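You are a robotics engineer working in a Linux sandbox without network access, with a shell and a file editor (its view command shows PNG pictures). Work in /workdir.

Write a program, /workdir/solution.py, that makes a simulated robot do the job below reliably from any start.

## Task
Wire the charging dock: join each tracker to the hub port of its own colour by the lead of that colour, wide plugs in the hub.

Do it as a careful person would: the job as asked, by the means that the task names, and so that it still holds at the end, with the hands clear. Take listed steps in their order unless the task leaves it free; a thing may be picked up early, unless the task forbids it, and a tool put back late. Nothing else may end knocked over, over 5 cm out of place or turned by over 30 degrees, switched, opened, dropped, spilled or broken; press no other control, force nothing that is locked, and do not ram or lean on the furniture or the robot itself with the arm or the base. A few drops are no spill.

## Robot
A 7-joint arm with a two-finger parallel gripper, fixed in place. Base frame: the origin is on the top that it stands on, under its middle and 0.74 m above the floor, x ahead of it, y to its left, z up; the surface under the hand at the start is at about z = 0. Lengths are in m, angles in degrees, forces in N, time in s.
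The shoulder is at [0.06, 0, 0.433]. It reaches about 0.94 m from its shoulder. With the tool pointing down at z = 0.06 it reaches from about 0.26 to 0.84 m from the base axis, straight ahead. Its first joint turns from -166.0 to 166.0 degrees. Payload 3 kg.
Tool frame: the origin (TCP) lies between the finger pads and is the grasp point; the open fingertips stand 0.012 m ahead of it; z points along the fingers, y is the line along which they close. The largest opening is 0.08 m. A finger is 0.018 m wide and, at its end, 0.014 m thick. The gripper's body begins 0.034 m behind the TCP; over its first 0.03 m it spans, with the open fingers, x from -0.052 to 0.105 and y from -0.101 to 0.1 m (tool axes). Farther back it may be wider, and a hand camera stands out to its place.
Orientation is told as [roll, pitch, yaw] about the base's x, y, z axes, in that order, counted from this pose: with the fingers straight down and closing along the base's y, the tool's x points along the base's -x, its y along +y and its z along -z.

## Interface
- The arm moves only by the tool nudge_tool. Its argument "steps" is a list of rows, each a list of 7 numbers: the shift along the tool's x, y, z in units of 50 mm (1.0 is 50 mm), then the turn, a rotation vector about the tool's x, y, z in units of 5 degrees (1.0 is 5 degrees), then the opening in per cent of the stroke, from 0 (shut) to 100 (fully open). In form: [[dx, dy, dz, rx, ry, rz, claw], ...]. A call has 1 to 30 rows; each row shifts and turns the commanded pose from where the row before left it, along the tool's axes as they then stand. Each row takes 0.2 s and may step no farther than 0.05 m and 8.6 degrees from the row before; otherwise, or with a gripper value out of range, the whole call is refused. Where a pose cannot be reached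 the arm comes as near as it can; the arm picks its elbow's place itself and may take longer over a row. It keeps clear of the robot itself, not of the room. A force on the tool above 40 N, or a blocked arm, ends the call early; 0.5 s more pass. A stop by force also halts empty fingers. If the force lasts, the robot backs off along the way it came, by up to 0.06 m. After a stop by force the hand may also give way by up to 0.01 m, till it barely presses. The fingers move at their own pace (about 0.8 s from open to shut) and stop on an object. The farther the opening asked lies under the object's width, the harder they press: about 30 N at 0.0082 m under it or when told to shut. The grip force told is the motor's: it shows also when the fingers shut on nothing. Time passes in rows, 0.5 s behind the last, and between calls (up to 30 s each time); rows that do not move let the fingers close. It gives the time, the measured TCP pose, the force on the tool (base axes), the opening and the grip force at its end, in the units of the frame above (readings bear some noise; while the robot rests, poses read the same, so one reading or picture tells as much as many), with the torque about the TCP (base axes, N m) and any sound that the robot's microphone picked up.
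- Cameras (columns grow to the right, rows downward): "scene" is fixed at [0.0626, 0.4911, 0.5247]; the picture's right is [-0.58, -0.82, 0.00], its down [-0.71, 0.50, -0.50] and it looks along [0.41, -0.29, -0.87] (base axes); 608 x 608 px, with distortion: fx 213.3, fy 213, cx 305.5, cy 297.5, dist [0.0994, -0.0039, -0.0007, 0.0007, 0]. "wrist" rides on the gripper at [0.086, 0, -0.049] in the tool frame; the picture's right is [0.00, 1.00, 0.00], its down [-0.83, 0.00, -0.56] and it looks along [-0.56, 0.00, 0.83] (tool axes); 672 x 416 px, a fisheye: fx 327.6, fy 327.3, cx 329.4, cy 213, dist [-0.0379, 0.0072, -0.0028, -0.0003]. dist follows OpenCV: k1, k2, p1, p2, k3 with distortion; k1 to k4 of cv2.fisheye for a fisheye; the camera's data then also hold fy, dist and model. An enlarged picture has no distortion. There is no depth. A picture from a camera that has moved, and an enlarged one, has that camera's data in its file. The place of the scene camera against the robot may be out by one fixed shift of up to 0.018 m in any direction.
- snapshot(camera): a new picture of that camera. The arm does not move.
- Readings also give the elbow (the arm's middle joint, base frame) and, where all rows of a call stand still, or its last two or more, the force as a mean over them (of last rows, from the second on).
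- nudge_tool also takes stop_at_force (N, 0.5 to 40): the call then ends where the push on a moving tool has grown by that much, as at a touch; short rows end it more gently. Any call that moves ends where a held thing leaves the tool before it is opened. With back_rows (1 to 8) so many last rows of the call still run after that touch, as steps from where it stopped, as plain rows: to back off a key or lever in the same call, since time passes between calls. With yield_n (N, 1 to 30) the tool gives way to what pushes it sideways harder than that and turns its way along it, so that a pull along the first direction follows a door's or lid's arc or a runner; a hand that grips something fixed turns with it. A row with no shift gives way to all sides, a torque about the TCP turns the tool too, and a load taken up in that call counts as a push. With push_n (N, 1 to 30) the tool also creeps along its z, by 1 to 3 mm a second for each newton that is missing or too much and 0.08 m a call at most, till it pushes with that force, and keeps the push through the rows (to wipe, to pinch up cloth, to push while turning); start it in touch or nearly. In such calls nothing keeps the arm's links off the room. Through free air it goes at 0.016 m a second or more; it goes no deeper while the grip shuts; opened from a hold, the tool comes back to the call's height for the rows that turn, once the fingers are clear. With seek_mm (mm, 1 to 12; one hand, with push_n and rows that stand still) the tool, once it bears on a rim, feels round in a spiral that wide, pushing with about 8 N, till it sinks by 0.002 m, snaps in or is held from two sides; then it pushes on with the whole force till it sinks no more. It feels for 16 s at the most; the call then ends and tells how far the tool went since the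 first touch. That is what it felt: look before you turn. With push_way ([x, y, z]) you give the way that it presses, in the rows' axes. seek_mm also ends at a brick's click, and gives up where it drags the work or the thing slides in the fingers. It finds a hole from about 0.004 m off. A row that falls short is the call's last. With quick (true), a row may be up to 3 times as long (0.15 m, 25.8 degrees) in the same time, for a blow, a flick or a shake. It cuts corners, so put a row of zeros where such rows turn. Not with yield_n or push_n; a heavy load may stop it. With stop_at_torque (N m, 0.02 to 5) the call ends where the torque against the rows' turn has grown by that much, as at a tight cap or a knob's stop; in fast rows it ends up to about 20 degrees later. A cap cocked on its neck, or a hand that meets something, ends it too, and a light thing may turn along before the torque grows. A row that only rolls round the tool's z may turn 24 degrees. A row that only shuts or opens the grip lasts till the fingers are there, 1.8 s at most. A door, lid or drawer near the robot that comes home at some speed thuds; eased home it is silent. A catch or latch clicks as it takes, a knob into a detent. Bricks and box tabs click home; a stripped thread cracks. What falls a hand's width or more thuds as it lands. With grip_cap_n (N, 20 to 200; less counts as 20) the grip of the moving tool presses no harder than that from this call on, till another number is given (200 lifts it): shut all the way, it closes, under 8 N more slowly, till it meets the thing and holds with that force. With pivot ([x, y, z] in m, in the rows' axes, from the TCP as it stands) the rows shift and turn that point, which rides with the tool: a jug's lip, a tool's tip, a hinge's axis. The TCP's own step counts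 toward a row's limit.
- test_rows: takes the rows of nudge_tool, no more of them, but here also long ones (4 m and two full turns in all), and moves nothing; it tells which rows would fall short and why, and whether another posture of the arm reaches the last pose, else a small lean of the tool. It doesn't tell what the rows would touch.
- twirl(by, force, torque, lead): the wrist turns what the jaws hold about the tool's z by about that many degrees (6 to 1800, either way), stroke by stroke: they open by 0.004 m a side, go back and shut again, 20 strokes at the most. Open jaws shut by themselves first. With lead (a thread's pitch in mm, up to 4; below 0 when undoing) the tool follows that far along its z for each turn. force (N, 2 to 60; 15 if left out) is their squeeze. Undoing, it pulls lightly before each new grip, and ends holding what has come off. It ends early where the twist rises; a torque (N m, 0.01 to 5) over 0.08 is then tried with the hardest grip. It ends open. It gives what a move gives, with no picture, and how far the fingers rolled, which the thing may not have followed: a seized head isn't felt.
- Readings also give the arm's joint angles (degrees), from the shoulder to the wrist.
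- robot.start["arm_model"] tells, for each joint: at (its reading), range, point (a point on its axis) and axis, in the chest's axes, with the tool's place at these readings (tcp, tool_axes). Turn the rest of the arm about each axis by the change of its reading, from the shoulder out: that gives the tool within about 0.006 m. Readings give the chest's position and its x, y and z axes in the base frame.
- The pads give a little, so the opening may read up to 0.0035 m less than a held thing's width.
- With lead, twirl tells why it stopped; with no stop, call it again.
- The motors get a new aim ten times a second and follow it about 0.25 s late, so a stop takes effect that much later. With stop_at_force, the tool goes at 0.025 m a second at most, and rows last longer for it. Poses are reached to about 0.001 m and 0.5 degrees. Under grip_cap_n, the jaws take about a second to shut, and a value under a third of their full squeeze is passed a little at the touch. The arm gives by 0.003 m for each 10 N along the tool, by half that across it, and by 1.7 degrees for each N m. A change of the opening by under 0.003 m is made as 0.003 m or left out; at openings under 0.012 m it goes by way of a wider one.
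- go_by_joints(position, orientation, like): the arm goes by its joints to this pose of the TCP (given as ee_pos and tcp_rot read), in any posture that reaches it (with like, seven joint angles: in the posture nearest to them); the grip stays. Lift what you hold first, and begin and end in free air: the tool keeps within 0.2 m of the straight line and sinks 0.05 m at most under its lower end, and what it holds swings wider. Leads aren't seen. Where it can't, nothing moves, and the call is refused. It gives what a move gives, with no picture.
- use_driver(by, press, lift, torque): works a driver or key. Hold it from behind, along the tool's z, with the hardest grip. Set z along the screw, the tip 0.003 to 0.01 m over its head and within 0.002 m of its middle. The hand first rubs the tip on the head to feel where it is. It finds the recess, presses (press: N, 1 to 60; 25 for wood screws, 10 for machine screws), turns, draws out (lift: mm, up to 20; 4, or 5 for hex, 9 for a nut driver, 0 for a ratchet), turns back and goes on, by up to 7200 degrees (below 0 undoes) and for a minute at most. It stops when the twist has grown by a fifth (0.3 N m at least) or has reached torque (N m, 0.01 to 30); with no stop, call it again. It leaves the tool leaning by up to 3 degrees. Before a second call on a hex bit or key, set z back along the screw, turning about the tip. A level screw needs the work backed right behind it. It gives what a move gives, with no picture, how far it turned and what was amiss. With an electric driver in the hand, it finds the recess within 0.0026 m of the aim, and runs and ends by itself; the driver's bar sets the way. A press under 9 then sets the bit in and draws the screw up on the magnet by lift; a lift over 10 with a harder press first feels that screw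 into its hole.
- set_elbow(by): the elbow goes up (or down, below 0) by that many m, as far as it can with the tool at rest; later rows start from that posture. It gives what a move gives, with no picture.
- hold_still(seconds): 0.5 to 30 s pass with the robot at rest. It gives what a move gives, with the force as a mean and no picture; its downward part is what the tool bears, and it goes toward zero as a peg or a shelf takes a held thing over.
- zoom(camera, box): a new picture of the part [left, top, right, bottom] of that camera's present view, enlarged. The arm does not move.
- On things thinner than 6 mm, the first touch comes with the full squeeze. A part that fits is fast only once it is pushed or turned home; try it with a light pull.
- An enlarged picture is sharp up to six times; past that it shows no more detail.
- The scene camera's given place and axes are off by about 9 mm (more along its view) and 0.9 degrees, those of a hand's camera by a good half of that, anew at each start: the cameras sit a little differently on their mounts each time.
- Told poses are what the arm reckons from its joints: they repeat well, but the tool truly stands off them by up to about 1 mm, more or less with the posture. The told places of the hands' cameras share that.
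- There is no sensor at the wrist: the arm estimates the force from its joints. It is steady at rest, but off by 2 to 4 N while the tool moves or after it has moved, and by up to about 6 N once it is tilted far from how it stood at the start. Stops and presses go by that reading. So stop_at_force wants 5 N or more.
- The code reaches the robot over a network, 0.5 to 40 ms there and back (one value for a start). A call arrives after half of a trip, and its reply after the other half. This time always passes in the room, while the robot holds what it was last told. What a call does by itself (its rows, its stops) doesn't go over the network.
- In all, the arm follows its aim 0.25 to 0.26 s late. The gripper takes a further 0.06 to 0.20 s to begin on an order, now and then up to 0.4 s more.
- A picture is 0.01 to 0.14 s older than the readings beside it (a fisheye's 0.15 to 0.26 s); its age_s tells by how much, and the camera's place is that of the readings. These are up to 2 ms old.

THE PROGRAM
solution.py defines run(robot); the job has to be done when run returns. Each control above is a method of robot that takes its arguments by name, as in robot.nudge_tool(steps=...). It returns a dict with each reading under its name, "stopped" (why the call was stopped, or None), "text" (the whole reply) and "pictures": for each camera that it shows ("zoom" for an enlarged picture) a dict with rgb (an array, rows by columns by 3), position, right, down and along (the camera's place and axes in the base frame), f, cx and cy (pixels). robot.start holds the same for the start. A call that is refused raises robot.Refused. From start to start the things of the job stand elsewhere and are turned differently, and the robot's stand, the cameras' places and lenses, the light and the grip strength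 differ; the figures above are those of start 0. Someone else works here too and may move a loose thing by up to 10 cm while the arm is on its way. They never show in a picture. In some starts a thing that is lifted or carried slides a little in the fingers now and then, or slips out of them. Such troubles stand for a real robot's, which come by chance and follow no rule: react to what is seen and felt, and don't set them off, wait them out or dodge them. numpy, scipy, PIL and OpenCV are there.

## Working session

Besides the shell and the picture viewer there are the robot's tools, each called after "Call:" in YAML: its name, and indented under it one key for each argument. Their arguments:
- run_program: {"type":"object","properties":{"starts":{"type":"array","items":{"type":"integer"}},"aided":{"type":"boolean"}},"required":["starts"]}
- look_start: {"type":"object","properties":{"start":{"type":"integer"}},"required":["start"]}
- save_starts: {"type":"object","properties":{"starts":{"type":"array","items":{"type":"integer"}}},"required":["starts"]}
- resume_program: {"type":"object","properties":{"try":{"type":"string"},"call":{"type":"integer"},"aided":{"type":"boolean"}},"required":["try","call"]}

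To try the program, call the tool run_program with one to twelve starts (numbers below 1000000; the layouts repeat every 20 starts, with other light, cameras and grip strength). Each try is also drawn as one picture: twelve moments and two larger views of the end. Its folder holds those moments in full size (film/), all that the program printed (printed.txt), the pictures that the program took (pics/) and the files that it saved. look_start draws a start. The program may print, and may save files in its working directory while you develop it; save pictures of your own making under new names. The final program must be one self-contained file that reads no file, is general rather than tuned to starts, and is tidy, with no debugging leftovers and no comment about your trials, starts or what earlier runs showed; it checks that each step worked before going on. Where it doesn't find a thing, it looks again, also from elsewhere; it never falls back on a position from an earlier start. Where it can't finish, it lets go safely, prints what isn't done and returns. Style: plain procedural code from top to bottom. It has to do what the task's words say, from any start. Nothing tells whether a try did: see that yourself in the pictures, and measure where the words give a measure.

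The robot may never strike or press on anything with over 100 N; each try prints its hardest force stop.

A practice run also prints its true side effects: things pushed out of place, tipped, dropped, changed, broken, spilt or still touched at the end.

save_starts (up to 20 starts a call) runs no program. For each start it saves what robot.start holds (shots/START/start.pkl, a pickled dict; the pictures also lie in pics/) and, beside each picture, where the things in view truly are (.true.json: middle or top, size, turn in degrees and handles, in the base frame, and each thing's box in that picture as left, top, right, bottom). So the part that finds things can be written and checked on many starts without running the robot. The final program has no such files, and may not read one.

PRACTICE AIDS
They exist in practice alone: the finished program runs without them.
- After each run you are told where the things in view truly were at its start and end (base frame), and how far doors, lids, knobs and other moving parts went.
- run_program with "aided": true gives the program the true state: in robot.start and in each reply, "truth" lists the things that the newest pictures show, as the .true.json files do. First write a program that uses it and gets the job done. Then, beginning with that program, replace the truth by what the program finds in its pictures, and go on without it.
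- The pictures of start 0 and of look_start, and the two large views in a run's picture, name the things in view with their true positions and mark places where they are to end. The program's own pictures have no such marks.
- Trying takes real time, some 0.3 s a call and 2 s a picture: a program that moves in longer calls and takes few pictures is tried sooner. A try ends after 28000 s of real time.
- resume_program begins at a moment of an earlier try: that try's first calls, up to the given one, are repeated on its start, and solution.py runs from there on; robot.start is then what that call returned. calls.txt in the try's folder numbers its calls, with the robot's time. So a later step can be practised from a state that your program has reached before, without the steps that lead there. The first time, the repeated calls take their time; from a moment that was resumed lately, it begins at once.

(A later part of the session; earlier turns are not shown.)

```bash
cd /workdir; cat src/f_grip.py
```

```text
# ---------------------------------------------------------------- choosing a grip

def hand_points(tip, axes, opening):
    """With the fingertips' middle at tip: the lowest corners of the hand, its camera and its fingers, with a little to spare."""
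    body = [(x * side, y, z) for x, z in ((0.007, -0.033), (0.021, -0.033), (0.0255, -0.047), (0.03, -0.06))
            for side in (-1, 1) for y in np.linspace(-0.104, 0.104, 27)]
    camera = [(x, y, z) for x, z in ((0.07, -0.056), (0.099, -0.038), (0.108, -0.055)) for y in (-0.024, 0, 0.024)]
    fingers = [(x, side * (opening / 2 + y), z) for x in (-0.01, 0, 0.01) for side in (-1, 1)
               for y, z in ((0, FINGERTIP), (0.007, FINGERTIP), (0.0155, FINGERTIP), (0.021, -0.012))]
    return np.array(body + camera + fingers) @ axes.T + tcp_of(tip, axes)


def hand_clear(arm, bench, tip, axes, opening):
    """Whether the fingertips can come straight down to this place past the dock, the seated plugs and the robot's plate."""
    points = hand_points(tip, axes, opening)
    x, y, z = points.T
    hit = (np.abs(x) < 0.305) & (((y < 0.001) & (z < HUB_TOP + 0.001)) | ((y < 0.007) & (z < 0.008)))
    for port in bench["seated"]:
        half = np.where(y < SEATED_Y - SHOULDER, BODY[port[1]][0] / 2, 0.004)
        hit |= (np.abs(x - bench["ports"][port]) < half + 0.0005) & (y < 0.038) & (z < PORT_Z + 0.006)
    return not (hit | (points @ arm["frame"].T + arm["origin"] < PLATE_CORNER).all(1)).any()


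def beyond_the_dock(tip, axes):
    """How far the hand reaches out low past the ends of the dock, where other things stand."""
    x, _, z = hand_points(tip, axes, 0.02).T
    return max(0.0, np.abs(x[z < 0.12]).max(initial=0) - 0.38)


def clutter_round(view, evidence, bench, plug, far_end, cord):
    """What lies and hangs round a plug and its cord: places on the bench with their weights, and places in the air.

    Far_end holds the places of its own lead's other end, where that is plugged in."""
    colour, frame = plug["colour"], plug_frames(plug["pose"])
    places = np.stack(np.meshgrid(plug["pose"][0] + np.arange(-80, 81) * 0.002, np.arange(135) * 0.002), -1)
    half = BODY[plug["kind"]][0] / 2 + 0.002
    weights, in_air = np.zeros(places.shape[:2]), np.zeros(places.shape[:2], bool)
    for name in COLOURS:
        layer = cord_layer(view, evidence, name, cord if name == colour else ())
        if name in (colour, "white"):
            hide(view, layer, box_corners((SHOULDER - 0.002 if name == colour else 0.011, 0.025), (-half, half), (-0.004, 0.004)) @ frame + plug["pose"][:3])
        if name == colour:
            hide(view, layer, box_corners((-0.026, SHOULDER), (-0.0055, 0.0055), (-0.002, 0.002)) @ frame + plug["pose"][:3])
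        low, high = (in_picture(view, pixels) & (sample(layer, pixels) > 0.55) for pixels in (project(view, level(places)) for level in (lying, hanging)))
        tied = len(seats(bench, name))
        if tied:
            in_air |= high & (places[..., 1] < 0.11)
            low &= (places[..., 1] > 0.075) | (tied == 1 and name != colour)
        weights = np.maximum(weights, low * (TIED if tied else LOOSE))
    for other in bench["plugs"]:
        if port_of(other) != port_of(plug):
            along, across = np.moveaxis((places - other["pose"][:2]) @ plug_frames(other["pose"])[:2, :2].T, -1, 0)
            weights[(np.abs(along - 0.003) < 0.019) & (np.abs(across) < BODY[other["kind"]][0] / 2)] = THICK
    known = [np.c_[np.full(40, bench["ports"][port]), np.linspace(0.005, 0.05, 40)] for port in bench["seated"]]
    return places[weights > 0], weights[weights > 0], np.vstack([places[in_air]] + known + 4 * [far_end[:, :2]])


def grip_options(plug, cord, directions, seen):
    """Ways to take a plug: by its body or collar for the port, or anywhere on it or its cord to move it on the bench.

    With a run-in the fingers land that much nearer the tip and sweep back, pushing leads off the plug, which may slide along.
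    A plug that stands on its edge is taken for the port by rolling it flat to one side."""
    middle, yaw = plug["pose"][:3], plug["pose"][3]
    width = BODY["on edge" if plug["on edge"] else plug["kind"]][0]
    holds = [("body", min(toe, 0.005 if run_in else 1) - 0.009 * np.cos(np.radians(tilt)), tilt, turn, run_in, price)
             for tilt, toe, price in ((14, 0.008, 0), (7, 0.008, 0.1), (14, 0.003, 0.3), (25, 0.009, 0.05), (35, 0.009, 0.3))
             for turn in range(-30, 31, 10) for run_in in (0, 0.014, 0.024, 0.034)]
    holds += [("collar", COLLAR_HOLD - abs(turn) / 8000, 7, turn, run_in, 0.5 + abs(turn) / 40)
              for turn in (-8, 0, 8) for run_in in (-0.002, 0.012, 0.024, 0.036, 0.048)]
    if plug["on edge"]:
        holds = []
    holds += [("any", place, tilt, turn + reverse, 0, 3 + reverse / 180 + abs(place) * 15 + tilt / 100)
              for place in (-0.024, -0.012, 0, 0.01, 0.02) for tilt in (7, 30) for turn in range(-45, 46, 15) for reverse in (0, 180)]
    options = []
    for hold, place, tilt, turn, run_in, price in holds if plug["score"] else ():
        askew = np.radians(abs((turn + 90) % 180 - 90))
        foremost = place + run_in + 0.009 + width / 2 * np.sin(askew)
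        opening = (width if foremost > SHOULDER - 0.002 else 0.006) / np.cos(askew) + 0.022 * np.tan(askew) + 0.0065
        options.append({"hold": hold, "place": place, "tilt": tilt, "yaw": yaw + np.radians(turn), "opening": opening,
                        "tip": middle + heading(yaw) * place, "run-in": heading(yaw) * run_in, "cord": 0.0,
                        "price": price + 4 * askew ** 2 + (0.2 + 8 * run_in if run_in > 0 else 0)})
    for index, tilt, turn in itertools.product(range(4, len(cord) - 2), (7, 20), (0, -0.4, 0.4)):
        if seen[index - 1:index + 2].all() and cord[index][1] < 0.232:
            options.append({"hold": "cord", "tilt": tilt, "yaw": directions[index] + np.pi + turn, "opening": 0.0125 + 0.015 * abs(turn),
                            "tip": cord[index], "run-in": np.zeros(3), "cord": index * CORD_STEP + plug.get("hidden cord", 0),
                            "stretch": cord[index - 2:index + 3], "price": 3.3 + 0.06 * index + abs(turn) + tilt / 100})
    for side in (-1, 1) if plug["on edge"] else ():
        gap, aside = BODY[plug["kind"]][0] + 0.0015, side * np.cross(UP, heading(yaw))
        options.append({"hold": "rolling", "place": -0.001, "tilt": 2, "roll": 16 * side, "yaw": yaw, "opening": gap,
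                        "tip": middle - 0.001 * heading(yaw) - (gap / 2 + 0.001) * aside, "run-in": np.zeros(3), "cord": 0.0,
                        "draw": 1.1 * gap * aside, "price": 0.5})
    return options


def finger_zones(places, grips, margin):
    """For each grip and place, where the fingers land: whether it is between them, under one, or swept by the run-in."""
    yaws, openings = (np.array([[grip[key]] for grip in grips]) for key in ("yaw", "opening"))
    tips, run_ins = (np.array([grip[key] for grip in grips]) for key in ("tip", "run-in"))
    dx, dy = np.moveaxis(places - (tips + run_ins)[:, None, :2], -1, 0)
    ahead = dx * np.cos(yaws) + dy * np.sin(yaws)
    out = np.abs(dy * np.cos(yaws) - dx * np.sin(yaws)) - openings / 2
    level_with = (ahead > -0.012) & (ahead < 0.009 + margin)
    swept = (out < 0.0155) & (ahead <= -0.012) & (ahead > -0.012 - np.linalg.norm(run_ins, axis=1, keepdims=True))
    return level_with & (out < margin), level_with & (out >= margin) & (out < 0.0155), swept


def by_price(grips, low, weights, in_air):
    """The grips in the order of their price, to which is added what their fingers would catch, tread on or sweep."""
    between, under, swept = finger_zones(low, grips, 0.001)
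    prices = (between + under * np.where(weights == THICK, 1, 0.06 / weights) + 0.05 * swept) @ weights
    between, under, swept = finger_zones(in_air, grips, 0.003)
    prices += TIED * between.sum(1) + (under + swept / 3) @ np.interp(in_air[:, 1], (0.07, 0.11), (0.18, 0.06))
    return sorted((dict(grip, price=grip["price"] + price) for grip, price in zip(grips, prices)), key=lambda grip: grip["price"])


def carry_axes(grip):
    """The tool's axes with the held plug level and pointing into the ports. The pads set a body square, but not a collar."""
    return tool_axes(WAY, grip["tilt"], grip["roll"] if grip["hold"] == "collar" else 0)


def seated_tip(bench, plug, grip):
    """Where the fingertips are with the plug home in its port."""
    return np.array([bench["ports"][port_of(plug)], SEATED_Y - grip["place"], PORT_Z - plug["pose"][2] + grip["tip"][2]])


def fitted_in(arm, bench, plug, option):
    """The option as a grip, with the least roll that lifts the hand's near end over the dock. None where there is no room."""
    if option["hold"] == "rolling":
        grip = dict(option, axes=tool_axes(heading(option["yaw"]), option["tilt"], option["roll"]))
        room = all(hand_clear(arm, bench, tip, grip["axes"], grip["opening"]) and not beyond_the_dock(tip, grip["axes"]) and tip[1] < 0.225
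                   for tip in (grip["tip"], grip["tip"] + grip["draw"]))
        return grip if room else None
    side = -np.sign(np.cos(option["yaw"]))
    thin = option["hold"] in ("cord", "collar") or option["opening"] < 0.014 or option["place"] < SHOULDER
    for roll in (0, 3) if thin else (0, 4, 8, 11):
        height = 0.009 * np.sin(np.radians(option["tilt"])) + (option["opening"] / 2 + 0.014) * np.sin(np.radians(roll))
        if roll and height > (0.003 if thin else 0.0075):
            break
        grip = dict(option, tip=above(option["tip"], height), roll=side * roll,
                    axes=tool_axes(heading(option["yaw"]), option["tilt"], side * roll))
        if all(hand_clear(arm, bench, grip["tip"] + share * grip["run-in"], grip["axes"], grip["opening"]) for share in (0, 1)):
            grip["price"] += 0.03 * roll + 15 * beyond_the_dock(grip["tip"], grip["axes"]) + 60 * max(grip["tip"][1] - 0.235, 0)
            if grip["hold"] in ("any", "cord"):
                return grip
            held = BODY[plug["kind"]][0] if grip["hold"] == "body" else 0.005
            seat = seated_tip(bench, plug, grip)
            grip["price"] += 0.3 * (not hand_clear(arm, bench, seat, tool_axes(WAY, grip["tilt"] - 5), held))
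            return grip if hand_clear(arm, bench, seat, carry_axes(grip), held) else None
    return None


def slack(bench, colour, place, used):
    """How much cord is to spare between a seated plug of that colour, if any, and a place that much cord from the other plug."""
    return min((CORD_LENGTH - 0.07 - used - np.hypot(place[0] - x, place[1] - 0.067) for x in seats(bench, colour)), default=1.0)


def way_out(arm, bench, plug, grip, clutter):
    """The shifts that draw a gripped plug out from under the dock's face and whatever lies or hangs over it ahead of the fingers.

    The fingers rise before the long part, so as to pass over the cords behind them."""
    middle, way = plug["pose"][:3], heading(plug["pose"][3])
    along, across = ((clutter - middle[:2]) @ plug_frames(plug["pose"])[:2, :2].T).T
    over = along[(np.abs(across) < 0.011) & (along > (grip["tip"] - middle) @ way) & (along < 0.025)]
    under = max(0.005 - middle[1] - TIP[plug["kind"]] * way[1], 0.0)
    first = [0.001 * UP - under * WAY] if under else []
    if grip["hold"] == "cord":
        lift, back = 0.04 * UP, 0.06 * unit(lying(grip["tip"]) - middle)
    elif len(over) > 2:
        lift, back = 0.012 * UP - under * WAY, -way * min(0.03 - over.min(), 0.06)
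    else:
        return first
    for shift in (back, 0.7 * back - 0.015 * WAY, 0.5 * back, -0.025 * WAY):
        if slack(bench, plug["colour"], grip["tip"] + shift, grip["cord"]) > 0 \
                and all(hand_clear(arm, bench, grip["tip"] + lift + share * shift, grip["axes"], 0.016) for share in (0.5, 1)):
            return first + [lift, lift + shift]
    return first


def follow_arch(arm, bench, plug, grip, view):
    """A cord may arch over other leads. A second picture, from aside, tells how high it passes, and the grip is moved there."""
    aside = unit(np.cross(UP, grip["stretch"][-1] - grip["stretch"][0]))
    x, y, _ = grip["tip"] + 0.045 * aside * np.sign((grip["tip"] - view["centre"]) @ aside)
    other, evidence = look_down(arm, bench, x, np.clip(y, 0.06, 0.19), 0.21, 330)
    soft = cv2.GaussianBlur(evidence["cords"][plug["colour"]], (0, 0), 0.0008 * other["focal"] / other["centre"][2])
    stretches = np.array([on_level(view, project(view, grip["stretch"]), z) for z in np.arange(0.002, 0.05, 0.002)])
    scores = sample(soft, project(other, stretches)).mean(1)
    best = np.argmax(scores - 4 * stretches[:, 0, 2])
    print("arch", round(scores[best], 2), ((stretches[best, 2] - grip["tip"]) * 1000).round())  #dbg
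    if scores[best] > 0.4:
        grip["tip"] = above(stretches[best, 2], max(grip["tip"][2], stretches[best, 2, 2] - 0.011))


def likeness(grip, old):
    """What it adds to the price of a grip that the old one did no good."""
    if grip["hold"] != old["hold"]:
        return 0
    telling = "roll" if grip["hold"] == "rolling" else "tilt"
    return 1 + (grip[telling] == old[telling])


def plan_grip(arm, bench, plug, view, evidence):
    """The cheapest grip that the hand has room for and the arm can reach. Holds that missed cost more, and chance brings in others."""
    port, far_end = port_of(plug), np.zeros((0, 3))
    if mate_of(port) in bench["seated"]:
        places, _, seen = follow_cord(view, evidence, plug["colour"], home_pose(bench, mate_of(port)), hanging, 0.09)
        far_end = places[seen]
    cord = follow_cord(view, evidence, plug["colour"], plug["pose"], lying, 0.17, far_end)
    low, weights, in_air = clutter_round(view, evidence, bench, plug, far_end, cord[0])
    yaw = plug["pose"][3]  #dbg
    grips = [grip for grip in (fitted_in(arm, bench, plug, option) for option in grip_options(plug, *cord)) if grip]
    for grip, chance in zip(grips, np.random.default_rng(bench["tries"][port]).random(len(grips))):
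        grip["price"] += 0.3 * max(bench["tries"][port] - 2, 0) * chance
        grip["price"] += sum(likeness(grip, old) for old in bench["missed"][port] if old)
    refused = []
    for grip in by_price(grips, low, weights, in_air) if grips else ():
        if grip["price"] > 12 + bench["tries"][port] or any(angle_between(grip["axes"], axes) < 4 for axes in refused):
            continue
        pos = tcp_of(grip["tip"], grip["axes"])
        poses = [(above(pos), grip["axes"]), (pos, grip["axes"]), (above(pos), grip["axes"])]
        if grip["hold"] not in ("any", "cord"):
            home = tcp_of(seated_tip(bench, plug, grip), carry_axes(grip))
            poses += [(above(home - 0.04 * WAY), carry_axes(grip)), (home, carry_axes(grip))]
        if in_reach(arm, *poses):
            grip["way out"] = way_out(arm, bench, plug, grip, np.vstack([low, in_air]))
            print("grip", grip["hold"], "at %d tilt %d turn %d roll %d open %d" % (-grip["cord"] * 1000 or grip["place"] * 1000, grip["tilt"], (np.degrees(grip["yaw"] - yaw) + 180) % 360 - 180, grip["roll"], grip["opening"] * 1000), "run-in %d" % (grip["run-in"] @ heading(yaw) * 1000), "out", (grip["way out"][-1][:2] * 1000).round() if grip["way out"] else "[0. 0.]", "price %.2f" % grip["price"], "refused", len(refused))  #dbg
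            return grip
        refused.append(grip["axes"])
    return None
```

```bash
cd /workdir; cat src/g_run.py
```

```text
# ---------------------------------------------------------------- handling plugs

def let_go(arm, least=0.012):
    """Open just enough, draw back from the plug's shoulder, and lift the fingers straight up."""
    move(arm, leg(opening=max(arm["width"] + 0.004, least)))
    back = arm["aim"] - 0.002 * unit(arm["aim_axes"][:, 0] * (1, 1, 0))
    fly(arm, leg(back), leg(back + 0.014 * UP, step=0.007), leg(above(back), step=0.025))


def come_down(arm, tip, axes, opening=None):
    """Lower the fingertips to a place, feeling the way over the last part. Gives the height by which they fell short."""
    place = tcp_of(tip, axes)
    hover = above(place, CARRY_Z if beyond_the_dock(tip, axes) else max(0.057, place[2] + 0.025))
    if not fly(arm, *rise(arm), leg(above(place), axes, opening, step=0.035), leg(hover, step=0.02)):
        return np.inf
    move(arm, leg(place, step=0.005), stop_at_force=7)
    miss = arm["pos"] - place
    return miss[2] if np.linalg.norm(miss[:2]) < 0.003 else np.inf


def holds_as_meant(arm, bench, plug, hold):
    """Whether the fingers' width is that of the part that they were to close on, with nothing caught beside it."""
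    widths = [BODY[kind][0] for kind in missing(bench, plug["colour"])]
    spans = {"body": [(width - 0.0018, width + 0.0004) for width in widths], "collar": [(0.0035, 0.0062)],
             "any": [(0.0004, width + 0.0004) for width in widths], "cord": [(0.0004, 0.003)]}
    return any(least < arm["width"] < most for least, most in spans.get(hold, ()))


def roll_flat(arm, grip):
    """Roll a plug off its edge and into the gap between the fingers, where its cord can't twist it back.

    The higher finger's edge stands on the plug and draws it aside and down, till the lower finger is on the bench."""
    level = tool_axes(heading(grip["yaw"]), grip["tilt"])
    top = arm["aim"] + FINGERTIP * arm["aim_axes"][:, 2] - 0.002 * UP
    low = above(top + grip["draw"], (grip["opening"] / 2 + FINGER_THICKNESS) * np.sin(np.radians(abs(grip["roll"]))) - 0.002)
    move(arm, *[leg(tcp_of(tip, grip["axes"]), grip["axes"], step=0.002) for tip in (top, top + grip["draw"] / 2, low)],
         leg(tcp_of(above(low, -0.0005), level), level, rows=4), stop_at_force=22)


def pat_flat(arm):
    """Press the plug between the open fingers onto the bench. A bend in its cord may hold it up askew, so that it jams in a grip."""
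    low = arm["aim"]
    move(arm, leg(low + 0.02 * UP, step=0.007), leg(opening=0.005))
    move(arm, leg(low + 0.003 * UP, step=0.003), stop_at_force=14)
    print("pat", round((arm["pos"] - low)[2] * 1000, 1))  #dbg


def take(arm, bench, plug, grip):
    """Close the fingers on a plug and draw it clear. False, with the hand up again, where they hold nothing or too much."""
    left = come_down(arm, grip["tip"] + grip["run-in"], grip["axes"], grip["opening"])
    sweeps = np.linalg.norm(grip["run-in"]) > 0.005
    if left < (0.016 if grip["hold"] == "rolling" else (0.002 if sweeps else 0.0045) * (1 if bench["tries"][port_of(plug)] < 4 else 3)):
        if grip["hold"] == "rolling":
            roll_flat(arm, grip)
        elif grip["run-in"].any():
            move(arm, leg(tcp_of(grip["tip"], grip["axes"]) + UP * max(left, 0), grip["axes"], step=0.005), stop_at_force=10)
        move(arm, leg(opening=0))
        grip["tip"] = arm["pos"] + FINGERTIP * arm["axes"][:, 2]
        if grip["hold"] in ("body", "any") and abs(arm["width"] - 0.0084) < 0.0006:
            plug["on edge"], grip["hold"] = True, "any"
            bench["on edge"].add(port_of(plug))
        if grip["hold"] == "rolling" and holds_as_meant(arm, bench, plug, "body"):
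            grip["hold"] = "body"
        if holds_as_meant(arm, bench, plug, grip["hold"]):
            if move(arm, *[leg(arm["aim"] + shift, step=0.005) for shift in grip["way out"]], stop_at_force=10):
                return True
        print("take failed", round(left * 1000, 1), arm["width"])  #dbg
        jammed = grip["hold"] == "body" and 0 < arm["width"] - BODY[plug["kind"]][0] < 0.004
        move(arm, leg(opening=max(grip["opening"], arm["width"] + 0.004)))
        if jammed:
            pat_flat(arm)
    else: print("take failed", round(left * 1000, 1))  #dbg
    fly(arm, leg(arm["aim"] + 0.014 * UP, step=0.007), leg(above(arm["aim"]), step=0.02))
    return False


def crowding(bench, colour, places):
    """How much the other leads and plugs would be in the way of a plug of that colour at each of these places."""
    crowd = cv2.blur(np.max([layer * (0.4 if name == colour else 1) for name, layer in bench["map"].items()], 0), (46, 56))
    others = [name for name in COLOURS if name != colour]
    strung = [name for name in others if len(seats(bench, name)) == 2 or name in (bench["waiting"] or ())]
    return [30 * sample(crowd, (np.array([[x, y + 0.005]]) - MAP_CORNER) / MAP_CELL)[0]
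            + sum(covering(bench, name, (x, y)) for name in strung) + sum(4 * in_bight(bench, name, (x, y)) for name in others)
            + sum(3 * np.exp(-(np.linalg.norm(other["pose"][:2] - (x, y)) / 0.035) ** 2) for other in bench["plugs"])
            for x, y in places]


def free_spots(arm, bench, plug, grip):
    """Poses (x, y, yaw) for laying a plug down, the best first: clear of other leads, and where its own cord lets it lie.

    The plug stays on its side of its mate, as each crossing of the two twists the cord."""
    colour, side = plug["colour"], bench["curl"] * (1 if plug["kind"] == "wide" else -1)
    ends = seats(bench, colour) + [other["pose"][0] for other in bench["plugs"] if other["colour"] == colour]
    end = ends[0] if ends else plug["pose"][0] - 0.06 * side
    if side * (plug["pose"][0] - end) < -0.03:
        side = -side
    if bench["waiting"] == mate_of(port_of(plug)):
        end = bench["ports"][bench["waiting"]]
    used = max(grip["cord"], 0.03)
    tries = bench["tries"][port_of(plug)]
    chance = np.random.default_rng(tries)
    places = [(x, y) for x in np.arange(-0.26, 0.255, 0.015) for y in (0.06, 0.08, 0.10, 0.12, 0.145, 0.17) if -0.13 < side * (x - end) < 0.22]
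    spots = []
    for (x, y), price in zip(places, crowding(bench, colour, places)):
        gap = side * (x - end)
        price += 0.6 * (tries > 1) * chance.random() + 6 * np.linalg.norm(plug["pose"][:2] - (x, y)) + 3 * abs(x - bench["ports"][port_of(plug)]) \
            + 3 * np.exp(-(gap / 0.04) ** 2) + np.interp(gap, (-0.13, 0.05), (5, 0)) + 3 * (plug["on edge"] and y < 0.1)
        splay = np.arctan2(x - end - 0.06 * side, 0.13)
        for turn in np.arange(-3, 4) * 0.3:
            behind = np.array([x, y, 0]) + (COLLAR_END - used) * heading(WAY_YAW + turn)
            spare = slack(bench, colour, behind, used)
            if behind[1] < 0.24 and spare > 0:
                spots.append((price + abs(turn - splay) + 0.5 * abs(turn) + 25 * max(0.08 - spare, 0), x, y, WAY_YAW + turn))
    return [spot[1:] for spot in sorted(spots)]


def put_down(arm, bench, plug, grip):
    """Lay the held plug on a free part of the bench. One that dangles by its cord is turned only once it is there."""
    height = max(grip["tip"][2] - plug["pose"][2] + LYING_Z, 0)
    askew = plug["pose"][3] - grip["yaw"]
    if grip["hold"] == "cord":
        reach = spin(-grip["yaw"] * UP) @ (plug["pose"][:3] - grip["tip"])
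    else:
        askew = np.pi * round(askew / np.pi)
        reach = -grip["place"] * heading(askew)
    tip, axes = above(arm["aim"] + FINGERTIP * arm["aim_axes"][:, 2], height), arm["aim_axes"]
    refused = set()
    for x, y, yaw in free_spots(arm, bench, plug, grip):
        to = above(np.array([x, y, 0]) - spin((yaw - askew) * UP) @ reach, height)
        to_axes = tool_axes(heading(yaw - askew), grip["tilt"], grip["roll"] * (grip["hold"] != "body"))
        if yaw in refused or not hand_clear(arm, bench, to, to_axes, 0.022):
            continue
        if in_reach(arm, (above(arm["aim"]), arm["aim_axes"]), (above(to), to_axes), (tcp_of(to, to_axes), to_axes)):
            plug = dict(plug, pose=np.array([x, y, LYING_Z, yaw, 0]))
            tip, axes = to, to_axes
            break
        refused.add(yaw)
    print("put down", (plug["pose"][:2] * 1000).round(), round((np.degrees(plug["pose"][3]) + 270) % 360 - 180))  #dbg
    if grip["hold"] == "cord":
        fly(arm, *rise(arm), leg(above(tip), step=0.02))
    come_down(arm, tip, axes)
    let_go(arm, 0.012 if grip["hold"] == "cord" else 0.022)
    bench["plugs"].append(plug)
    bench["moved"] = port_of(plug)


def carry(arm, bench, to, axes):
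    """Lift the held plug and bring the hand to a pose. Past seated leads it goes nose first, so that they slide off its cord."""
    start = above(arm["aim"])
    slanted = spin(UP * np.sign(to[0] - start[0])) @ axes
    by_way_of = [(start + 0.25 * (to - start), slanted), (to, slanted)]
    if len(bench["seated"]) < 2 or abs(to[0] - start[0]) < 0.08 \
            or not in_reach(arm, (start, arm["aim_axes"]), *by_way_of, (to, axes)):
        by_way_of = []
    return fly(arm, leg(start, step=0.02), *[leg(*pose, step=0.03) for pose in by_way_of], leg(to, axes, step=0.03), leg())


def see_in_hand(arm, bench, plug, expected, doubted):
    """The kind and pose of the held plug, which should be near the expected pose. None where no picture shows it.

    It is taken to lie level, unless that is doubted or the picture plainly tells otherwise."""
    view = look(arm, 200, (330, 290))
    white = plug["colour"] == "white"
    evidence = lead_evidence(view, 0.085)["light" if white else plug["colour"]]
    plainly = 0 if doubted else 0.3 if white else 0.07
    fits = []
    for kind in missing(bench, plug["colour"]):
        if arm["width"] < 0.009 or abs(arm["width"] - BODY[kind][0]) < 0.002:
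            outline = plug_outline(*BODY[kind], 0.0004 * (arm["width"] > 0.009))
            gaps = (0.002, 0.001, 0.0005, 0.0003)
            score, level = fit_plug(view, evidence, outline, expected, level_play(0.0015, 0.005, 0.05), gaps, 0.002, white)
            free_score, free = fit_plug(view, evidence, outline, level, np.diag([0.001, 0.004, 0.004, 0.04, 0.15]), gaps, 0.004, white)
            print("in hand", kind, round(score, 2), ((level - expected) * 1000).round(1), round(free_score, 2), ((free - expected) * 1000).round(1))  #dbg
            fits.append((free_score, kind, free) if free_score > score + plainly else (score, kind, level))
    score, kind, pose = max(fits, key=lambda fit: fit[0], default=(0, None, None))
    return (kind, pose) if score > 0.6 and abs(pose[4]) < (0.3 if bench["tries"][port_of(plug)] < 4 else 0.5) else None


def line_up(arm, bench, port, pose):
    """The tool's place and axes with the held plug home in the port, and the plug's middle from the TCP then.

    The nose is set a little high, as it dips under the push, or as nearly so as the hand has room for. None where it has none."""
    for pitch in (0.04, 0, *np.clip(pose[4], (-0.05, -0.1), (0.07, 0.1))):
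        turn = plug_frames(np.r_[0, 0, 0, WAY_YAW, pitch]).T @ plug_frames(pose)
        offset, axes = turn @ (pose[:3] - arm["pos"]), turn @ arm["axes"]
        home = np.array([bench["ports"][port], SEATED_Y, PORT_Z - pitch * SEATED_Y]) - offset
        if hand_clear(arm, bench, home + FINGERTIP * axes[:, 2], axes, arm["width"]):
            return home, axes, offset
    return None


def collar_grip(arm, bench, pose):
    """The grip on the collar of a plug that sits in its port at this pose, with the fingers as upright as there is room for."""
    way = heading(pose[3])
    tip = pose[:3] + COLLAR_HOLD * way - 0.008 * UP
    tilt = next((tilt for tilt in (5, 11, 17) if hand_clear(arm, bench, tip + 0.008 * WAY, tool_axes(WAY, tilt - 3), 0.005)), 23)
    return {"hold": "collar", "place": COLLAR_HOLD, "tilt": tilt, "roll": 0, "yaw": pose[3], "axes": tool_axes(way, tilt),
            "opening": 0.015, "tip": tip, "run-in": -0.002 * way, "cord": 0.0, "way out": []}


def press(arm, travel=0.017):
    """Press the held plug into its port, hard, and ease off again.

    The hand is led a little down and nose up, against the way in which the arm gives."""
    onward = leg(arm["aim"] + travel * (WAY - 0.12 * UP), spin(3 * travel * NOSE_UP) @ arm["aim_axes"], step=0.003)
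    still_pushing = move(arm, onward, stop_at_force=34)
    print("press", arm["snapped"], still_pushing, arm["width"], arm["reply"]["force"])  #dbg
    if still_pushing:
        move(arm, leg(arm["pos"], arm["axes"]))


def push_home(arm, bench, plug, hold, home, unsure):
    """From just before the port, press the plug in; home is where the TCP would then be. Where it doesn't snap, press on its shoulder.

    Where its line is unsure it feels for the port first. One that doesn't sink then may yet sit in a stiff port's mouth.
    Tells whether the plug went in."""
    farthest, axes = TIP[plug["kind"]] - SEATED_Y - 0.002, arm["aim_axes"]
    arm["snapped"] = False
    if unsure:
        move(arm, leg(rows=3), push_n=25, seek_mm=3.5, push_way=(axes.T @ WAY).tolist())
        arm["aim"], arm["aim_axes"] = arm["pos"], arm["axes"]
        short = arm["pos"][1] - home[1]
        print("seek", "snap" * arm["snapped"], round(short * 1000, 1), arm["reply"].get("the tool went since the first touch"))  #dbg
        if arm["snapped"] or short < -0.005:
            return short > -0.005
        if short > farthest - 0.0005:
            move(arm, leg(home - short * WAY, axes, step=0.001))
    press(arm, arm["aim"][1] - home[1] + (0.006 if hold == "body" else 0.012))
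    if arm["snapped"]:
        return True
    short = arm["pos"][1] - home[1] + 0.0005
    print("short", round(short * 1000, 1))  #dbg
    if not -0.005 < short < farthest:
        return False
    if hold == "body":
        grip = collar_grip(arm, bench, home_pose(bench, port_of(plug)) + (0, farthest, 0, 0, 0))
        move(arm, leg(opening=arm["width"] + 0.004))
        move(arm, leg(tcp_of(grip["tip"], grip["axes"]), grip["axes"], step=0.007), leg(rows=2), leg(opening=0))
    if holds_as_meant(arm, bench, plug, "collar"):
        press(arm)
    return True


def plug_in(arm, bench, plug, grip):
    """Carry the held plug to its port, push it home, let go and look. False, still holding it, where it didn't go in."""
    axes = carry_axes(grip)
    home = tcp_of(seated_tip(bench, plug, grip), axes)
    if not carry(arm, bench, above(home - 0.04 * WAY), axes):
        return False
    offset = home_pose(bench, port_of(plug))[:3] - home
    for attempt in range(3):
        seen = holds_as_meant(arm, bench, plug, grip["hold"]) and see_in_hand(arm, bench, plug, np.r_[arm["pos"] + offset, WAY_YAW, 0], attempt == 1)
        if not seen:
            plug["on edge"] = grip["hold"] == "collar"
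            return False
        plug["kind"], pose = seen
        lined_up = line_up(arm, bench, port_of(plug), pose)
        if not lined_up:
            return False
        home, axes, offset = lined_up
        before = home - WAY * (TIP[plug["kind"]] - SEATED_Y + 0.0025)
        if fly(arm, leg(before - 0.006 * WAY + 0.02 * UP, axes, step=0.02), leg(before - 0.004 * WAY, step=0.008), leg(before)) \
                and push_home(arm, bench, plug, grip["hold"], home, attempt > 0 or abs(pose[4]) > 0.03):
            let_go(arm)
            bench["limits"][port_of(plug)], bench["missed"][port_of(plug)] = 0.0, []
            confirm_seat(arm, bench, port_of(plug))
            return True
        fly(arm, leg(before - 0.004 * WAY, axes, step=0.006), leg(above(home - 0.04 * WAY), step=0.02), leg())
    return False


def deliver(arm, bench, plug, grip):
    """Bring the held plug into its port if it is held for that, else to a better place on the bench."""
    bench["plugs"] = [other for other in bench["plugs"] if port_of(other) != port_of(plug)]
    if grip["hold"] in ("body", "collar") and not bench["waiting"]:
        if plug_in(arm, bench, plug, grip):
            return
        bench["missed"][port_of(plug)].append(grip)
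    if arm["width"] > 0.0004:
        put_down(arm, bench, plug, grip)
    else:
        let_go(arm)


def handle(arm, bench, port, plug):
    """One try at a loose plug. One that doesn't show, or shows badly and was missed last time, is sought along its cord."""
    bench["tries"][port] += 1
    bench["moved"] = None
    doubtful = plug is None or (plug["score"] < 0.6 and len(bench["missed"][port]) % 2)
    seen = guess_plug(arm, bench, port) if doubtful else inspect(arm, bench, plug)
    if seen:
        plug, view, evidence = seen
        plug["on edge"] |= port in bench["on edge"] and 0 < plug["score"] < 0.86
        bench["on edge"].discard(port)
        print("=====", plug["colour"], plug["kind"], round(plug["score"], 2), (plug["pose"][:2] * 1000).round(1), round((np.degrees(plug["pose"][3]) + 270) % 360 - 180), plug["on edge"], round(plug["wideness"], 2))  #dbg
        grip = plan_grip(arm, bench, plug, view, evidence)
        if grip and grip["hold"] == "cord":
            follow_arch(arm, bench, plug, grip, view)
        if grip and take(arm, bench, plug, grip):
            bench["missed"][port] = []
            deliver(arm, bench, plug, grip)
        else:
            bench["missed"][port].append(grip)
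            bench["moved"] = port if grip and grip["hold"] == "rolling" else None


def make_room(arm, bench, plug, other):
    """Lay another plug aside, so that this one can go next."""
    bench["waiting"] = port_of(plug)
    handle(arm, bench, port_of(other), other)
    bench["waiting"], bench["moved"] = None, port_of(plug)


def reseat(arm, bench, port):
    """One try at a plug that isn't known to be home: press it in, or on every third try draw it out and plug it in anew.

    Where the fingers missed it, it may droop from its port; then it is taken lower down and laid on the bench."""
    pose = look_at_seat(arm, bench, port)
    bench["reseated"][port] += 1
    if port not in bench["proud"]:
        return
    print("=====", *port, "proud")  #dbg
    bench["seated"].remove(port)
    droop = 0.008 * (len(bench["missed"][port]) % 3)
    plug = {"colour": port[0], "kind": port[1], "pose": pose - (0, 0, droop, 0, 0), "score": 1.0, "on edge": False, "wideness": 0.0}
    grip = collar_grip(arm, bench, plug["pose"])
    arm["snapped"] = False
    if take(arm, bench, plug, grip):
        bench["missed"][port] = []
        straight = above(np.array([bench["ports"][port], arm["aim"][1]]), arm["aim"][2])
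        move(arm, leg(straight, tool_axes(WAY, grip["tilt"]), step=0.003))
        if droop or bench["reseated"][port] % 3 == 0:
            bench["proud"].remove(port)
            fly(arm, leg(arm["aim"] - 0.02 * WAY, step=0.005))
            deliver(arm, bench, plug, dict(grip, hold="any") if droop else grip)
            return
        press(arm)
        let_go(arm)
    else:
        bench["missed"][port].append(grip)
    confirm_seat(arm, bench, port)


def find_ports(arm):
    """The ports' places, measured anew where the first pictures of the dock don't agree."""
    for afresh in (False, True, True):
        hub = search_hub(arm, afresh)
        ports = hub and measure_dock(arm, hub)
        if ports:
            return ports
    return None


def first_look(arm, ports):
    """What is known of the bench after one look over it. Curl tells on which side of the narrow plugs the wide ones lie."""
    bench = {"ports": ports, "seated": set(), "proud": set(), "limits": {}, "plugs": [], "tries": dict.fromkeys(ports, 0),
             "reseated": dict.fromkeys(ports, 0), "missed": {port: [] for port in ports}, "on edge": set(),
             "moved": None, "waiting": None, "map": {colour: np.zeros(MAP_SHAPE, np.float32) for colour in COLOURS}}
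    survey(arm, bench)
    places = {port_of(plug): plug["pose"][0] for plug in bench["plugs"]}
    gaps = [x - places.get(mate_of(port), x) for port, x in places.items() if port[1] == "wide"]
    return dict(bench, curl=1 if sum(gaps) >= 0 else -1)


def run(robot):
    arm = {"robot": robot, "mount": np.zeros(7), "opening": 0.08, "origin": np.zeros(3), "frame": np.eye(3),
           "popped": False, "snapped": False}
    note(arm, robot.start)
    ports = find_ports(arm)
    if ports is None:
        print("Not done: the dock's ports were not found, so no lead is plugged in.")
        return
    print(ports)  #dbg
    arm["opening"] = 0.022
    bench = first_look(arm, ports)
    surveys, checked = 0, False
    for _ in range(MOST_STEPS):
        proud = [port for port in sorted(bench["proud"]) if bench["reseated"][port] < MOST_RESEATS]
        lost = [port for port in lost_ports(bench) if bench["tries"][port] < MOST_TRIES]
        plug = next_plug(bench)
        if arm["popped"] or not (plug or proud or checked):
            check_seats(arm, bench)
            checked = True
        elif lost and surveys < (1 if plug else 2):
            survey(arm, bench, closely=surveys > 0)
            surveys += 1
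        elif proud or plug or lost:
            seated = len(bench["seated"])
            if proud:
                reseat(arm, bench, proud[0])
            elif plug and in_the_way(bench, plug):
                make_room(arm, bench, plug, in_the_way(bench, plug))
            else:
                handle(arm, bench, port_of(plug) if plug else min(lost, key=bench["tries"].get), plug)
            checked = False
            if len(bench["seated"]) != seated or not bench["plugs"]:
                surveys = 0
        else:
            break
        if arm["reply"]["t"] > LIMIT: break  #dbg
    fly(arm, *rise(arm), leg(np.array([0.0, 0.15, 0.18]), tool_axes(WAY, 30)))
    look(arm)  #dbg
    left = [f"{kind} {colour}" for colour, kind in ports if (colour, kind) not in bench["seated"] - bench["proud"]]
    print("Not done: these plugs are not in their ports: " + ", ".join(left) if left else "All five leads are plugged in.")
LIMIT = 1000  #dbg
```

```bash
cd /workdir; cat dev/harness.py dev/rs.sh dev/ord.sh dev/mk.sh /tmp/ed.py; cat dev/ov.py; cat /tmp/t.py; ls runs | tail -30
```

```text
import pickle as _pickle, time as _time
_inner = run
np.set_printoptions(suppress=True, linewidth=200, legacy='1.25')
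LOG = []
class _Spy:
    def __init__(s, robot):
        s._r = robot; s.start = robot.start; s.Refused = robot.Refused; s.n = 0; s.truth = {}
        s.f = open('log.pkl', 'wb'); _pickle.dump(('start', {}, robot.start), s.f); s.keep(robot.start)
    def keep(s, r):
        for t in r.get('truth', []) or []: s.truth[t['name']] = t
    def __getattr__(s, name):
        f = getattr(s._r, name)
        def call(**kw):
            r = f(**kw); s.n += 1; s.keep(r)
            q = dict(r); q['pictures'] = {c: {k: v for k, v in p.items() if k != 'rgb'} for c, p in r.get('pictures', {}).items()}
            _pickle.dump((name, kw, q), s.f); s.f.flush()
            if 'ee_pos' in r:
                print('  #%d' % s.n, r['t'], r['ee_pos'], r['tcp_rot'], 'F', r['force'], 'w', r['gripper_width'], r['grasp_force'], [round(j) for j in r['joint angles']], r.get('heard', ''), r['stopped'] or '', file=s.out)
            else: print('  #%d' % s.n, name, kw if name != 'test_rows' else r['text'], file=s.out)
            s.out.flush()
            return r
        return call
def run(robot):
    import builtins
    spy = _Spy(robot); spy.out = open('trace.txt', 'w'); plain = builtins.print
    def both(*a, **k):
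        if 'file' in k: return plain(*a, **k)
        plain(*a, file=spy.out); spy.out.flush()
        if str(a[0]).startswith(('Not', 'All')): plain(*a)
    globals()['print'] = both
    t0 = _time.time()
    try: _inner(spy)
    finally: plain('real s', round(_time.time() - t0), 'cpu', round(_time.process_time(), 1))
#!/bin/bash
# shorter real trace
dev/rv.sh $1 2000 | sed -E 's/\| in hand (wide|narrow) ([0-9.]+) \[[^]]*\] ([0-9.]+) \[[^ ]+ [^ ]+ [^ ]+ [^ ]+ ([^]]*)\]/| ih \2 \3 p\4/g; s/seek snap ([-0-9.]+) \[[^]]*\]/SNAP/g; s/stopped in row [0-9]+: the force on the tool changed[^[]*\[[^]]*\]/stop/g; s/\| seat [a-z]+ [a-z]+ ([0-9.]+) \[[^ ]+ ([^ ]+) [^ ]+ ([^ ]+) [^]]*\]/| s \1 \2 \3/g; s/^\| calibration.*//' | cut -c1-${2:-330}
#!/bin/bash
# ord.sh NAME "order" starts...
cd /workdir; n=$1; o=$2; shift 2
if [ -n "$o" ]; then export SET="$SET
ORDER='$o'.split(); next_plug=lambda bench: min((p for p in bench['plugs'] if bench['tries'][port_of(p)]<MOST_TRIES), key=lambda p: ORDER.index(p['colour'][0]+p['kind'][0])+10*(bench['tries'][port_of(p)]//4), default=None)"; fi
LIMIT=${LIMIT:-420} python3 dev/fake.py /tmp/$n "$@" > /tmp/$n.log 2>&1
#!/bin/bash
cd /workdir; cat src/[a-z]_*.py "$@" dev/harness.py > solution.py; python3 -m py_compile solution.py && wc -l solution.py
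def sub(f,a,b):
    s=open(f).read(); assert s.count(a)==1,(f,a,s.count(a)); open(f,'w').write(s.replace(a,b))
import sys; sys.argv,runs=sys.argv[:1],sys.argv[1:]
exec(open('dev/rp.py').read().split("if __name__")[0])
def first_bench(run):
    S=setup(run); ns=[]
    for l in open(run+'/trace.txt'):
        m=re.match(r'\s+#(\d+) zoom',l)
        if m: ns.append(int(m[1]))
        if l.startswith('survey'): break
    bench=dict(ports=PORTS,seated=set(),proud=set(),tries=dict.fromkeys(PORTS,0),missed={k:[] for k in PORTS},map={c:np.zeros(MAP_SHAPE,np.float32) for c in COLOURS},plugs=[],moved=None,waiting=None,curl=1)
    for n in ns[-3:]:
        arm,view=view_at(S,n); ev=bench_evidence(view); px=project(view,map_points()); seen=in_picture(view,px)&(sample(ev['clear'],px)>.9)
        for c in COLOURS:
            bench['map'][c][seen]=sample(ev['cords'][c],px[seen])>.55; update_plugs(bench,view,ev,c)
    return bench
if __name__=='__main__':
  out={}
  for run in runs:
    try: out[run]=first_bench(run)
    except Exception as e: print(run,repr(e))
  pickle.dump(out,open('/tmp/benches.pkl','wb'))
import sys; sys.argv=sys.argv[:1]
exec(open('dev/rp.py').read().split("if __name__")[0])
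B=pickle.load(open('/tmp/benches.pkl','rb'))
nm=lambda p:p['colour'][0]+p['kind'][0]
for run in sorted(B,key=lambda r:int(r.split('start')[1])%20):
    b=B[run]; o='%2d %s'%(int(run.split('start')[1])%20,run[5:])
    while b['plugs']:
        p=next_plug(b); w=in_the_way(b,p)
        if w:
            b['waiting']=port_of(p); b['plugs']=[q for q in b['plugs'] if q is not w]; b['tries'][port_of(w)]+=1
            s=free_spots(None,b,w,dict(cord=0))[0]; b['plugs'].append(dict(w,pose=np.r_[s[0],s[1],LYING_Z,s[2],0])); b['waiting']=None; b['moved']=port_of(p)
            o+=' (%s->%d %d %d)'%(nm(w),s[0]*1000,s[1]*1000,np.degrees(s[2])+90); continue
        o+=' '+nm(p); b['plugs']=[q for q in b['plugs'] if q is not p]; b['seated'].add(port_of(p)); b['moved']=None
        if len(seats(b,p['colour']))==2: b['map'][p['colour']]*=0
    print(o)
018_start68
018_start73
018_start79
019_start82
019_start83
019_start88
019_start91
019_start93
019_start98
020_start82
021_start82
022_start100
022_start102
022_start107
022_start109
022_start114
022_start115
022_start116
022_start117
022_start118
023_start120
023_start122
023_start128
023_start130
023_start131
023_start133
023_start134
023_start135
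023_start136
023_start138
```

```bash
cd /workdir; cat dev/rp.py dev/tr.py dev/mont.py dev/ops.py; cat src/c_dock.py | head -30
```

```text
"""Replay the grip planning on a real run's pictures: rp.py RUN call...  (call = the zoom before '=====')"""
import sys,re,glob; sys.path.insert(0,'dev')
from load import *
np.set_printoptions(suppress=True,linewidth=200,legacy='1.25')
exec(''.join(open(f).read() for f in sorted(glob.glob('src/[a-z]_*.py'))))
PORTS={('green','wide'):-0.058,('red','wide'):-0.029,('yellow','wide'):0,('white','wide'):0.029,('blue','wide'):0.058,('green','narrow'):-0.262,('white','narrow'):-0.19,('blue','narrow'):-0.118,('red','narrow'):0.118,('yellow','narrow'):0.19}
in_reach=lambda *a:True
def setup(run):
    L=load(run); names={}; n=0
    for l in open(run+'/trace.txt'):
        m=re.match(r'\s+#(\d+)',l)
        if m: n=int(m[1])
        if l.startswith('=====') and 'proud' not in l: names[n]=tuple(l.split()[1:3])
        if l.startswith('calibration'): g=re.findall(r'\[(.*?)\]',l); mount=np.array(g[0].split(),float)/1000; o=np.array(g[1].split(),float)/1000
    return L,names,mount,np.r_[o[:2],0],spin(UP*o[3])
def view_at(S,n):
    L,names,mount,o,F=S; i=n
    while 'ee_pos' not in L[i][2]: i-=1
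    arm=dict(origin=o,frame=F,mount=mount,popped=False,snapped=False,opening=.02); note(arm,L[i][2])
    v=make_view(rgb(list(L[n][2]['pictures'].values())[0]),mount)
    return arm,dict(v,centre=(v['centre']-o)@F,axes=F.T@v['axes'],tool=arm['pos'],tool_axes=arm['axes'])
def truth_at(S,n):
    T={}
    for f,kw,r in S[0][:n+1]:
        for t in r.get('truth',[]): T[t['name']]=t
    return {(k.split()[1],k.split()[0]):((np.array(t['centre'])-S[3])@S[4],np.radians(t['yaw']+90),t['tilt']) for k,t in T.items() if k.endswith('plug')}
def bench_at(S,n):
    T=truth_at(S,n); seated={k for k,t in T.items() if t[0][2]>.025 and t[0][1]<.022}
    return dict(ports=PORTS,seated=seated,proud=set(),tries=dict.fromkeys(PORTS,1),missed={k:[] for k in PORTS},map={c:np.zeros(MAP_SHAPE,np.float32) for c in COLOURS},
        plugs=[dict(colour=k[0],kind=k[1],pose=np.r_[t[0][:2],LYING_Z,t[1],0],score=1,wideness=.3 if k[1]=='wide' else -.3,**{'on edge':False}) for k,t in T.items() if k not in seated])
if __name__=='__main__':
    ims=[]
    for a in sys.argv[1:]:
        if a.startswith('runs'): S=setup(a); continue
        n=int(a); arm,view=view_at(S,n); bench=bench_at(S,n); ev=bench_evidence(view); c,k=S[1][n]
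        for cc in COLOURS:
            if missing(bench,cc): update_plugs(bench,view,ev,cc)
        plug=[p for p in bench['plugs'] if (p['colour'],p['kind'])==(c,k)][0]
        keep={}; _c=clutter_round
        def clutter_round(*a): keep['c']=_c(*a); keep['cord']=a[-1]; return keep['c']
        print(n,c,k,end=' '); g=plan_grip(arm,bench,plug,view,ev); clutter_round=_c; low,w,air=keep['c'][:3]
        im=view['rgb'][:,:,::-1].copy()
        def dots(P,col,r=1):
            for p in project(view,P): cv2.circle(im,tuple(np.clip(p,-999,9999).astype(int).tolist()),r,col,-1)
        for wt,col in ((LOOSE,(255,255,0)),(THICK,(0,128,255)),(TIED,(255,0,255))): dots(lying(low[w==wt]),col,2)
        dots(hanging(air),(0,0,0),1); dots(keep['cord'],(0,255,255),2)
        if g:
            for t,col in ((g['tip']+g['run-in'],(255,255,255)),(g['tip'],(0,0,255))):
                for s in (-1,1):
                    Q=np.array([(x,s*(g['opening']/2+y),0) for x,y in ((-.009,0),(.009,0),(.009,.014),(-.009,.014))])@g['axes'].T+t
                    cv2.polylines(im,[project(view,Q).astype(np.int32)],True,col,2)
        cv2.putText(im,'#%d %s %s'%(n,c,k),(5,26),0,0.9,(0,0,255),2); ims.append(cv2.resize(im,(560,560),interpolation=cv2.INTER_AREA))
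    c=min(3,len(ims))
    while len(ims)%c: ims.append(0*ims[0])
    cv2.imwrite('/tmp/m.png',np.vstack([np.hstack(ims[i:i+c]) for i in range(0,len(ims),c)]))
import sys,re; sys.path.insert(0,'dev')
from load import *
np.set_printoptions(suppress=True,linewidth=200)
# tr.py RUN first last name...: the calls in the dock's frame with the true places of these plugs (gw, rn, ...)
run=sys.argv[1]; L=load(run); C=dict(r='red',y='yellow',g='green',b='blue',w='white'); K=dict(w='wide',n='narrow')
for l in open(run+'/trace.txt'):
    if l.startswith('calibration'): o=np.array([float(x) for x in re.findall(r'\[(.*?)\]',l)[1].split()][:2]+[0])
o=np.round((o-[0,21,0])/25)*25+[0,21,0]
for i in range(int(sys.argv[2]),int(sys.argv[3])+1):
    f,kw,r=L[i]
    if 'ee_pos' not in r: continue
    s=''
    for a in sys.argv[4:]:
        for t in r.get('truth',[]):
            if t['name']==f'{K[a[1]]} {C[a[0]]} plug': s+=' %s %s %d %d'%(a,(np.array(t['centre'])*1000-o).round().astype(int),t['yaw']%360-180,t['tilt'])
    print('#%d t%.0f'%(i,r['t']),(np.array(r['ee_pos'])*1000-o).round(1),np.round(r['tcp_rot']).astype(int),'F',np.round(r.get('mean force',r['force'])).astype(int),'w%.1f'%(r['gripper_width']*1000),s,r.get('heard',''),(r['stopped'] or '')[11:60])
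import sys; sys.path.insert(0,'dev')
from load import *
run=sys.argv[1]; L=load(run)
ims=[]
for a in sys.argv[2:]:
    n=int(a)
    while not any('file' in p for p in L[n][2].get('pictures',{}).values()) or L[n][0] not in('zoom','snapshot'): n+=1
    p=list(L[n][2]['pictures'].values())[0]
    im=cv2.imread(p['file']); s=600/im.shape[0]; im=cv2.resize(im,(600,600),interpolation=cv2.INTER_AREA)
    cv2.putText(im,'#%d'%n,(5,22),0,0.8,(0,0,255),2); ims.append(im)
c=min(3,len(ims))
while len(ims)%c: ims.append(0*ims[0])
cv2.imwrite('/tmp/m.png',np.vstack([np.hstack(ims[i:i+c]) for i in range(0,len(ims),c)]))
import sys,re,collections
tab={}
for run in sys.argv[1:]:
    ops=collections.OrderedDict(); cur=None
    for l in open(run+'/trace.txt'):
        w=l.split()
        if l.startswith('====='):
            cur=w[1][0]+w[2][0]; ops.setdefault(cur,''); ops[cur]+='P' if 'proud' in l else '-'
        elif l.startswith('grip') and cur: ops[cur]=ops[cur][:-1]+dict(body='b',collar='c',any='a',cord='k',rolling='r').get(w[1],'?')
        elif l.startswith('take failed') and cur: ops[cur]+='!'
        elif l.startswith('put down') and cur: ops[cur]+='v'
        elif l.startswith('  #') and ' pop' in l and cur: ops[cur]+='*'
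    print('%2d'%(int(run.split('start')[1])%20),run[5:8],run.split('start')[1],' '.join(f'{k}:{v}' for k,v in ops.items()))


# ---------------------------------------------------------------- the dock

def colour_patches(view):
    """Compact coloured patches, as if they lay level with the hub's top: (colour, middle, area)."""
    hue, strength = hue_and_strength(balanced(view["rgb"]))
    patches = []
    for colour in HUES:
        mask = near_hue(hue, colour) & (strength > 0.25) & (view["rgb"].max(2) > 50)
        for outline in cv2.findContours(mask.astype(np.uint8), cv2.RETR_EXTERNAL, cv2.CHAIN_APPROX_SIMPLE)[0]:
            if cv2.contourArea(outline) < 12:
                continue
            flat = (on_level(view, outline[:, 0], HUB_TOP)[:, :2] * 1000).astype(np.float32)
            middle, sides, _ = cv2.minAreaRect(flat)
            area = cv2.contourArea(flat)
            if 13 < min(sides) and max(sides) < 52 and area > 0.6 * sides[0] * sides[1]:
                patches.append((colour, np.r_[np.array(middle) / 1000, HUB_TOP], area / 1e6))
    return patches


def find_hub(view):
    """The row of five labels on the hub's top: its middle, its direction and the colours along it."""
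    patches = colour_patches(view)
    labels = [p for p in patches if 0.00022 < p[2] < 0.0008]
    best = None
    for row in itertools.product(*[[p for p in labels if p[0] == colour] for colour in HUES]):
        points = np.array([p[1] for p in row])
        if np.ptp(points, axis=0).max() > 5 * HUB_PITCH:
            continue
```

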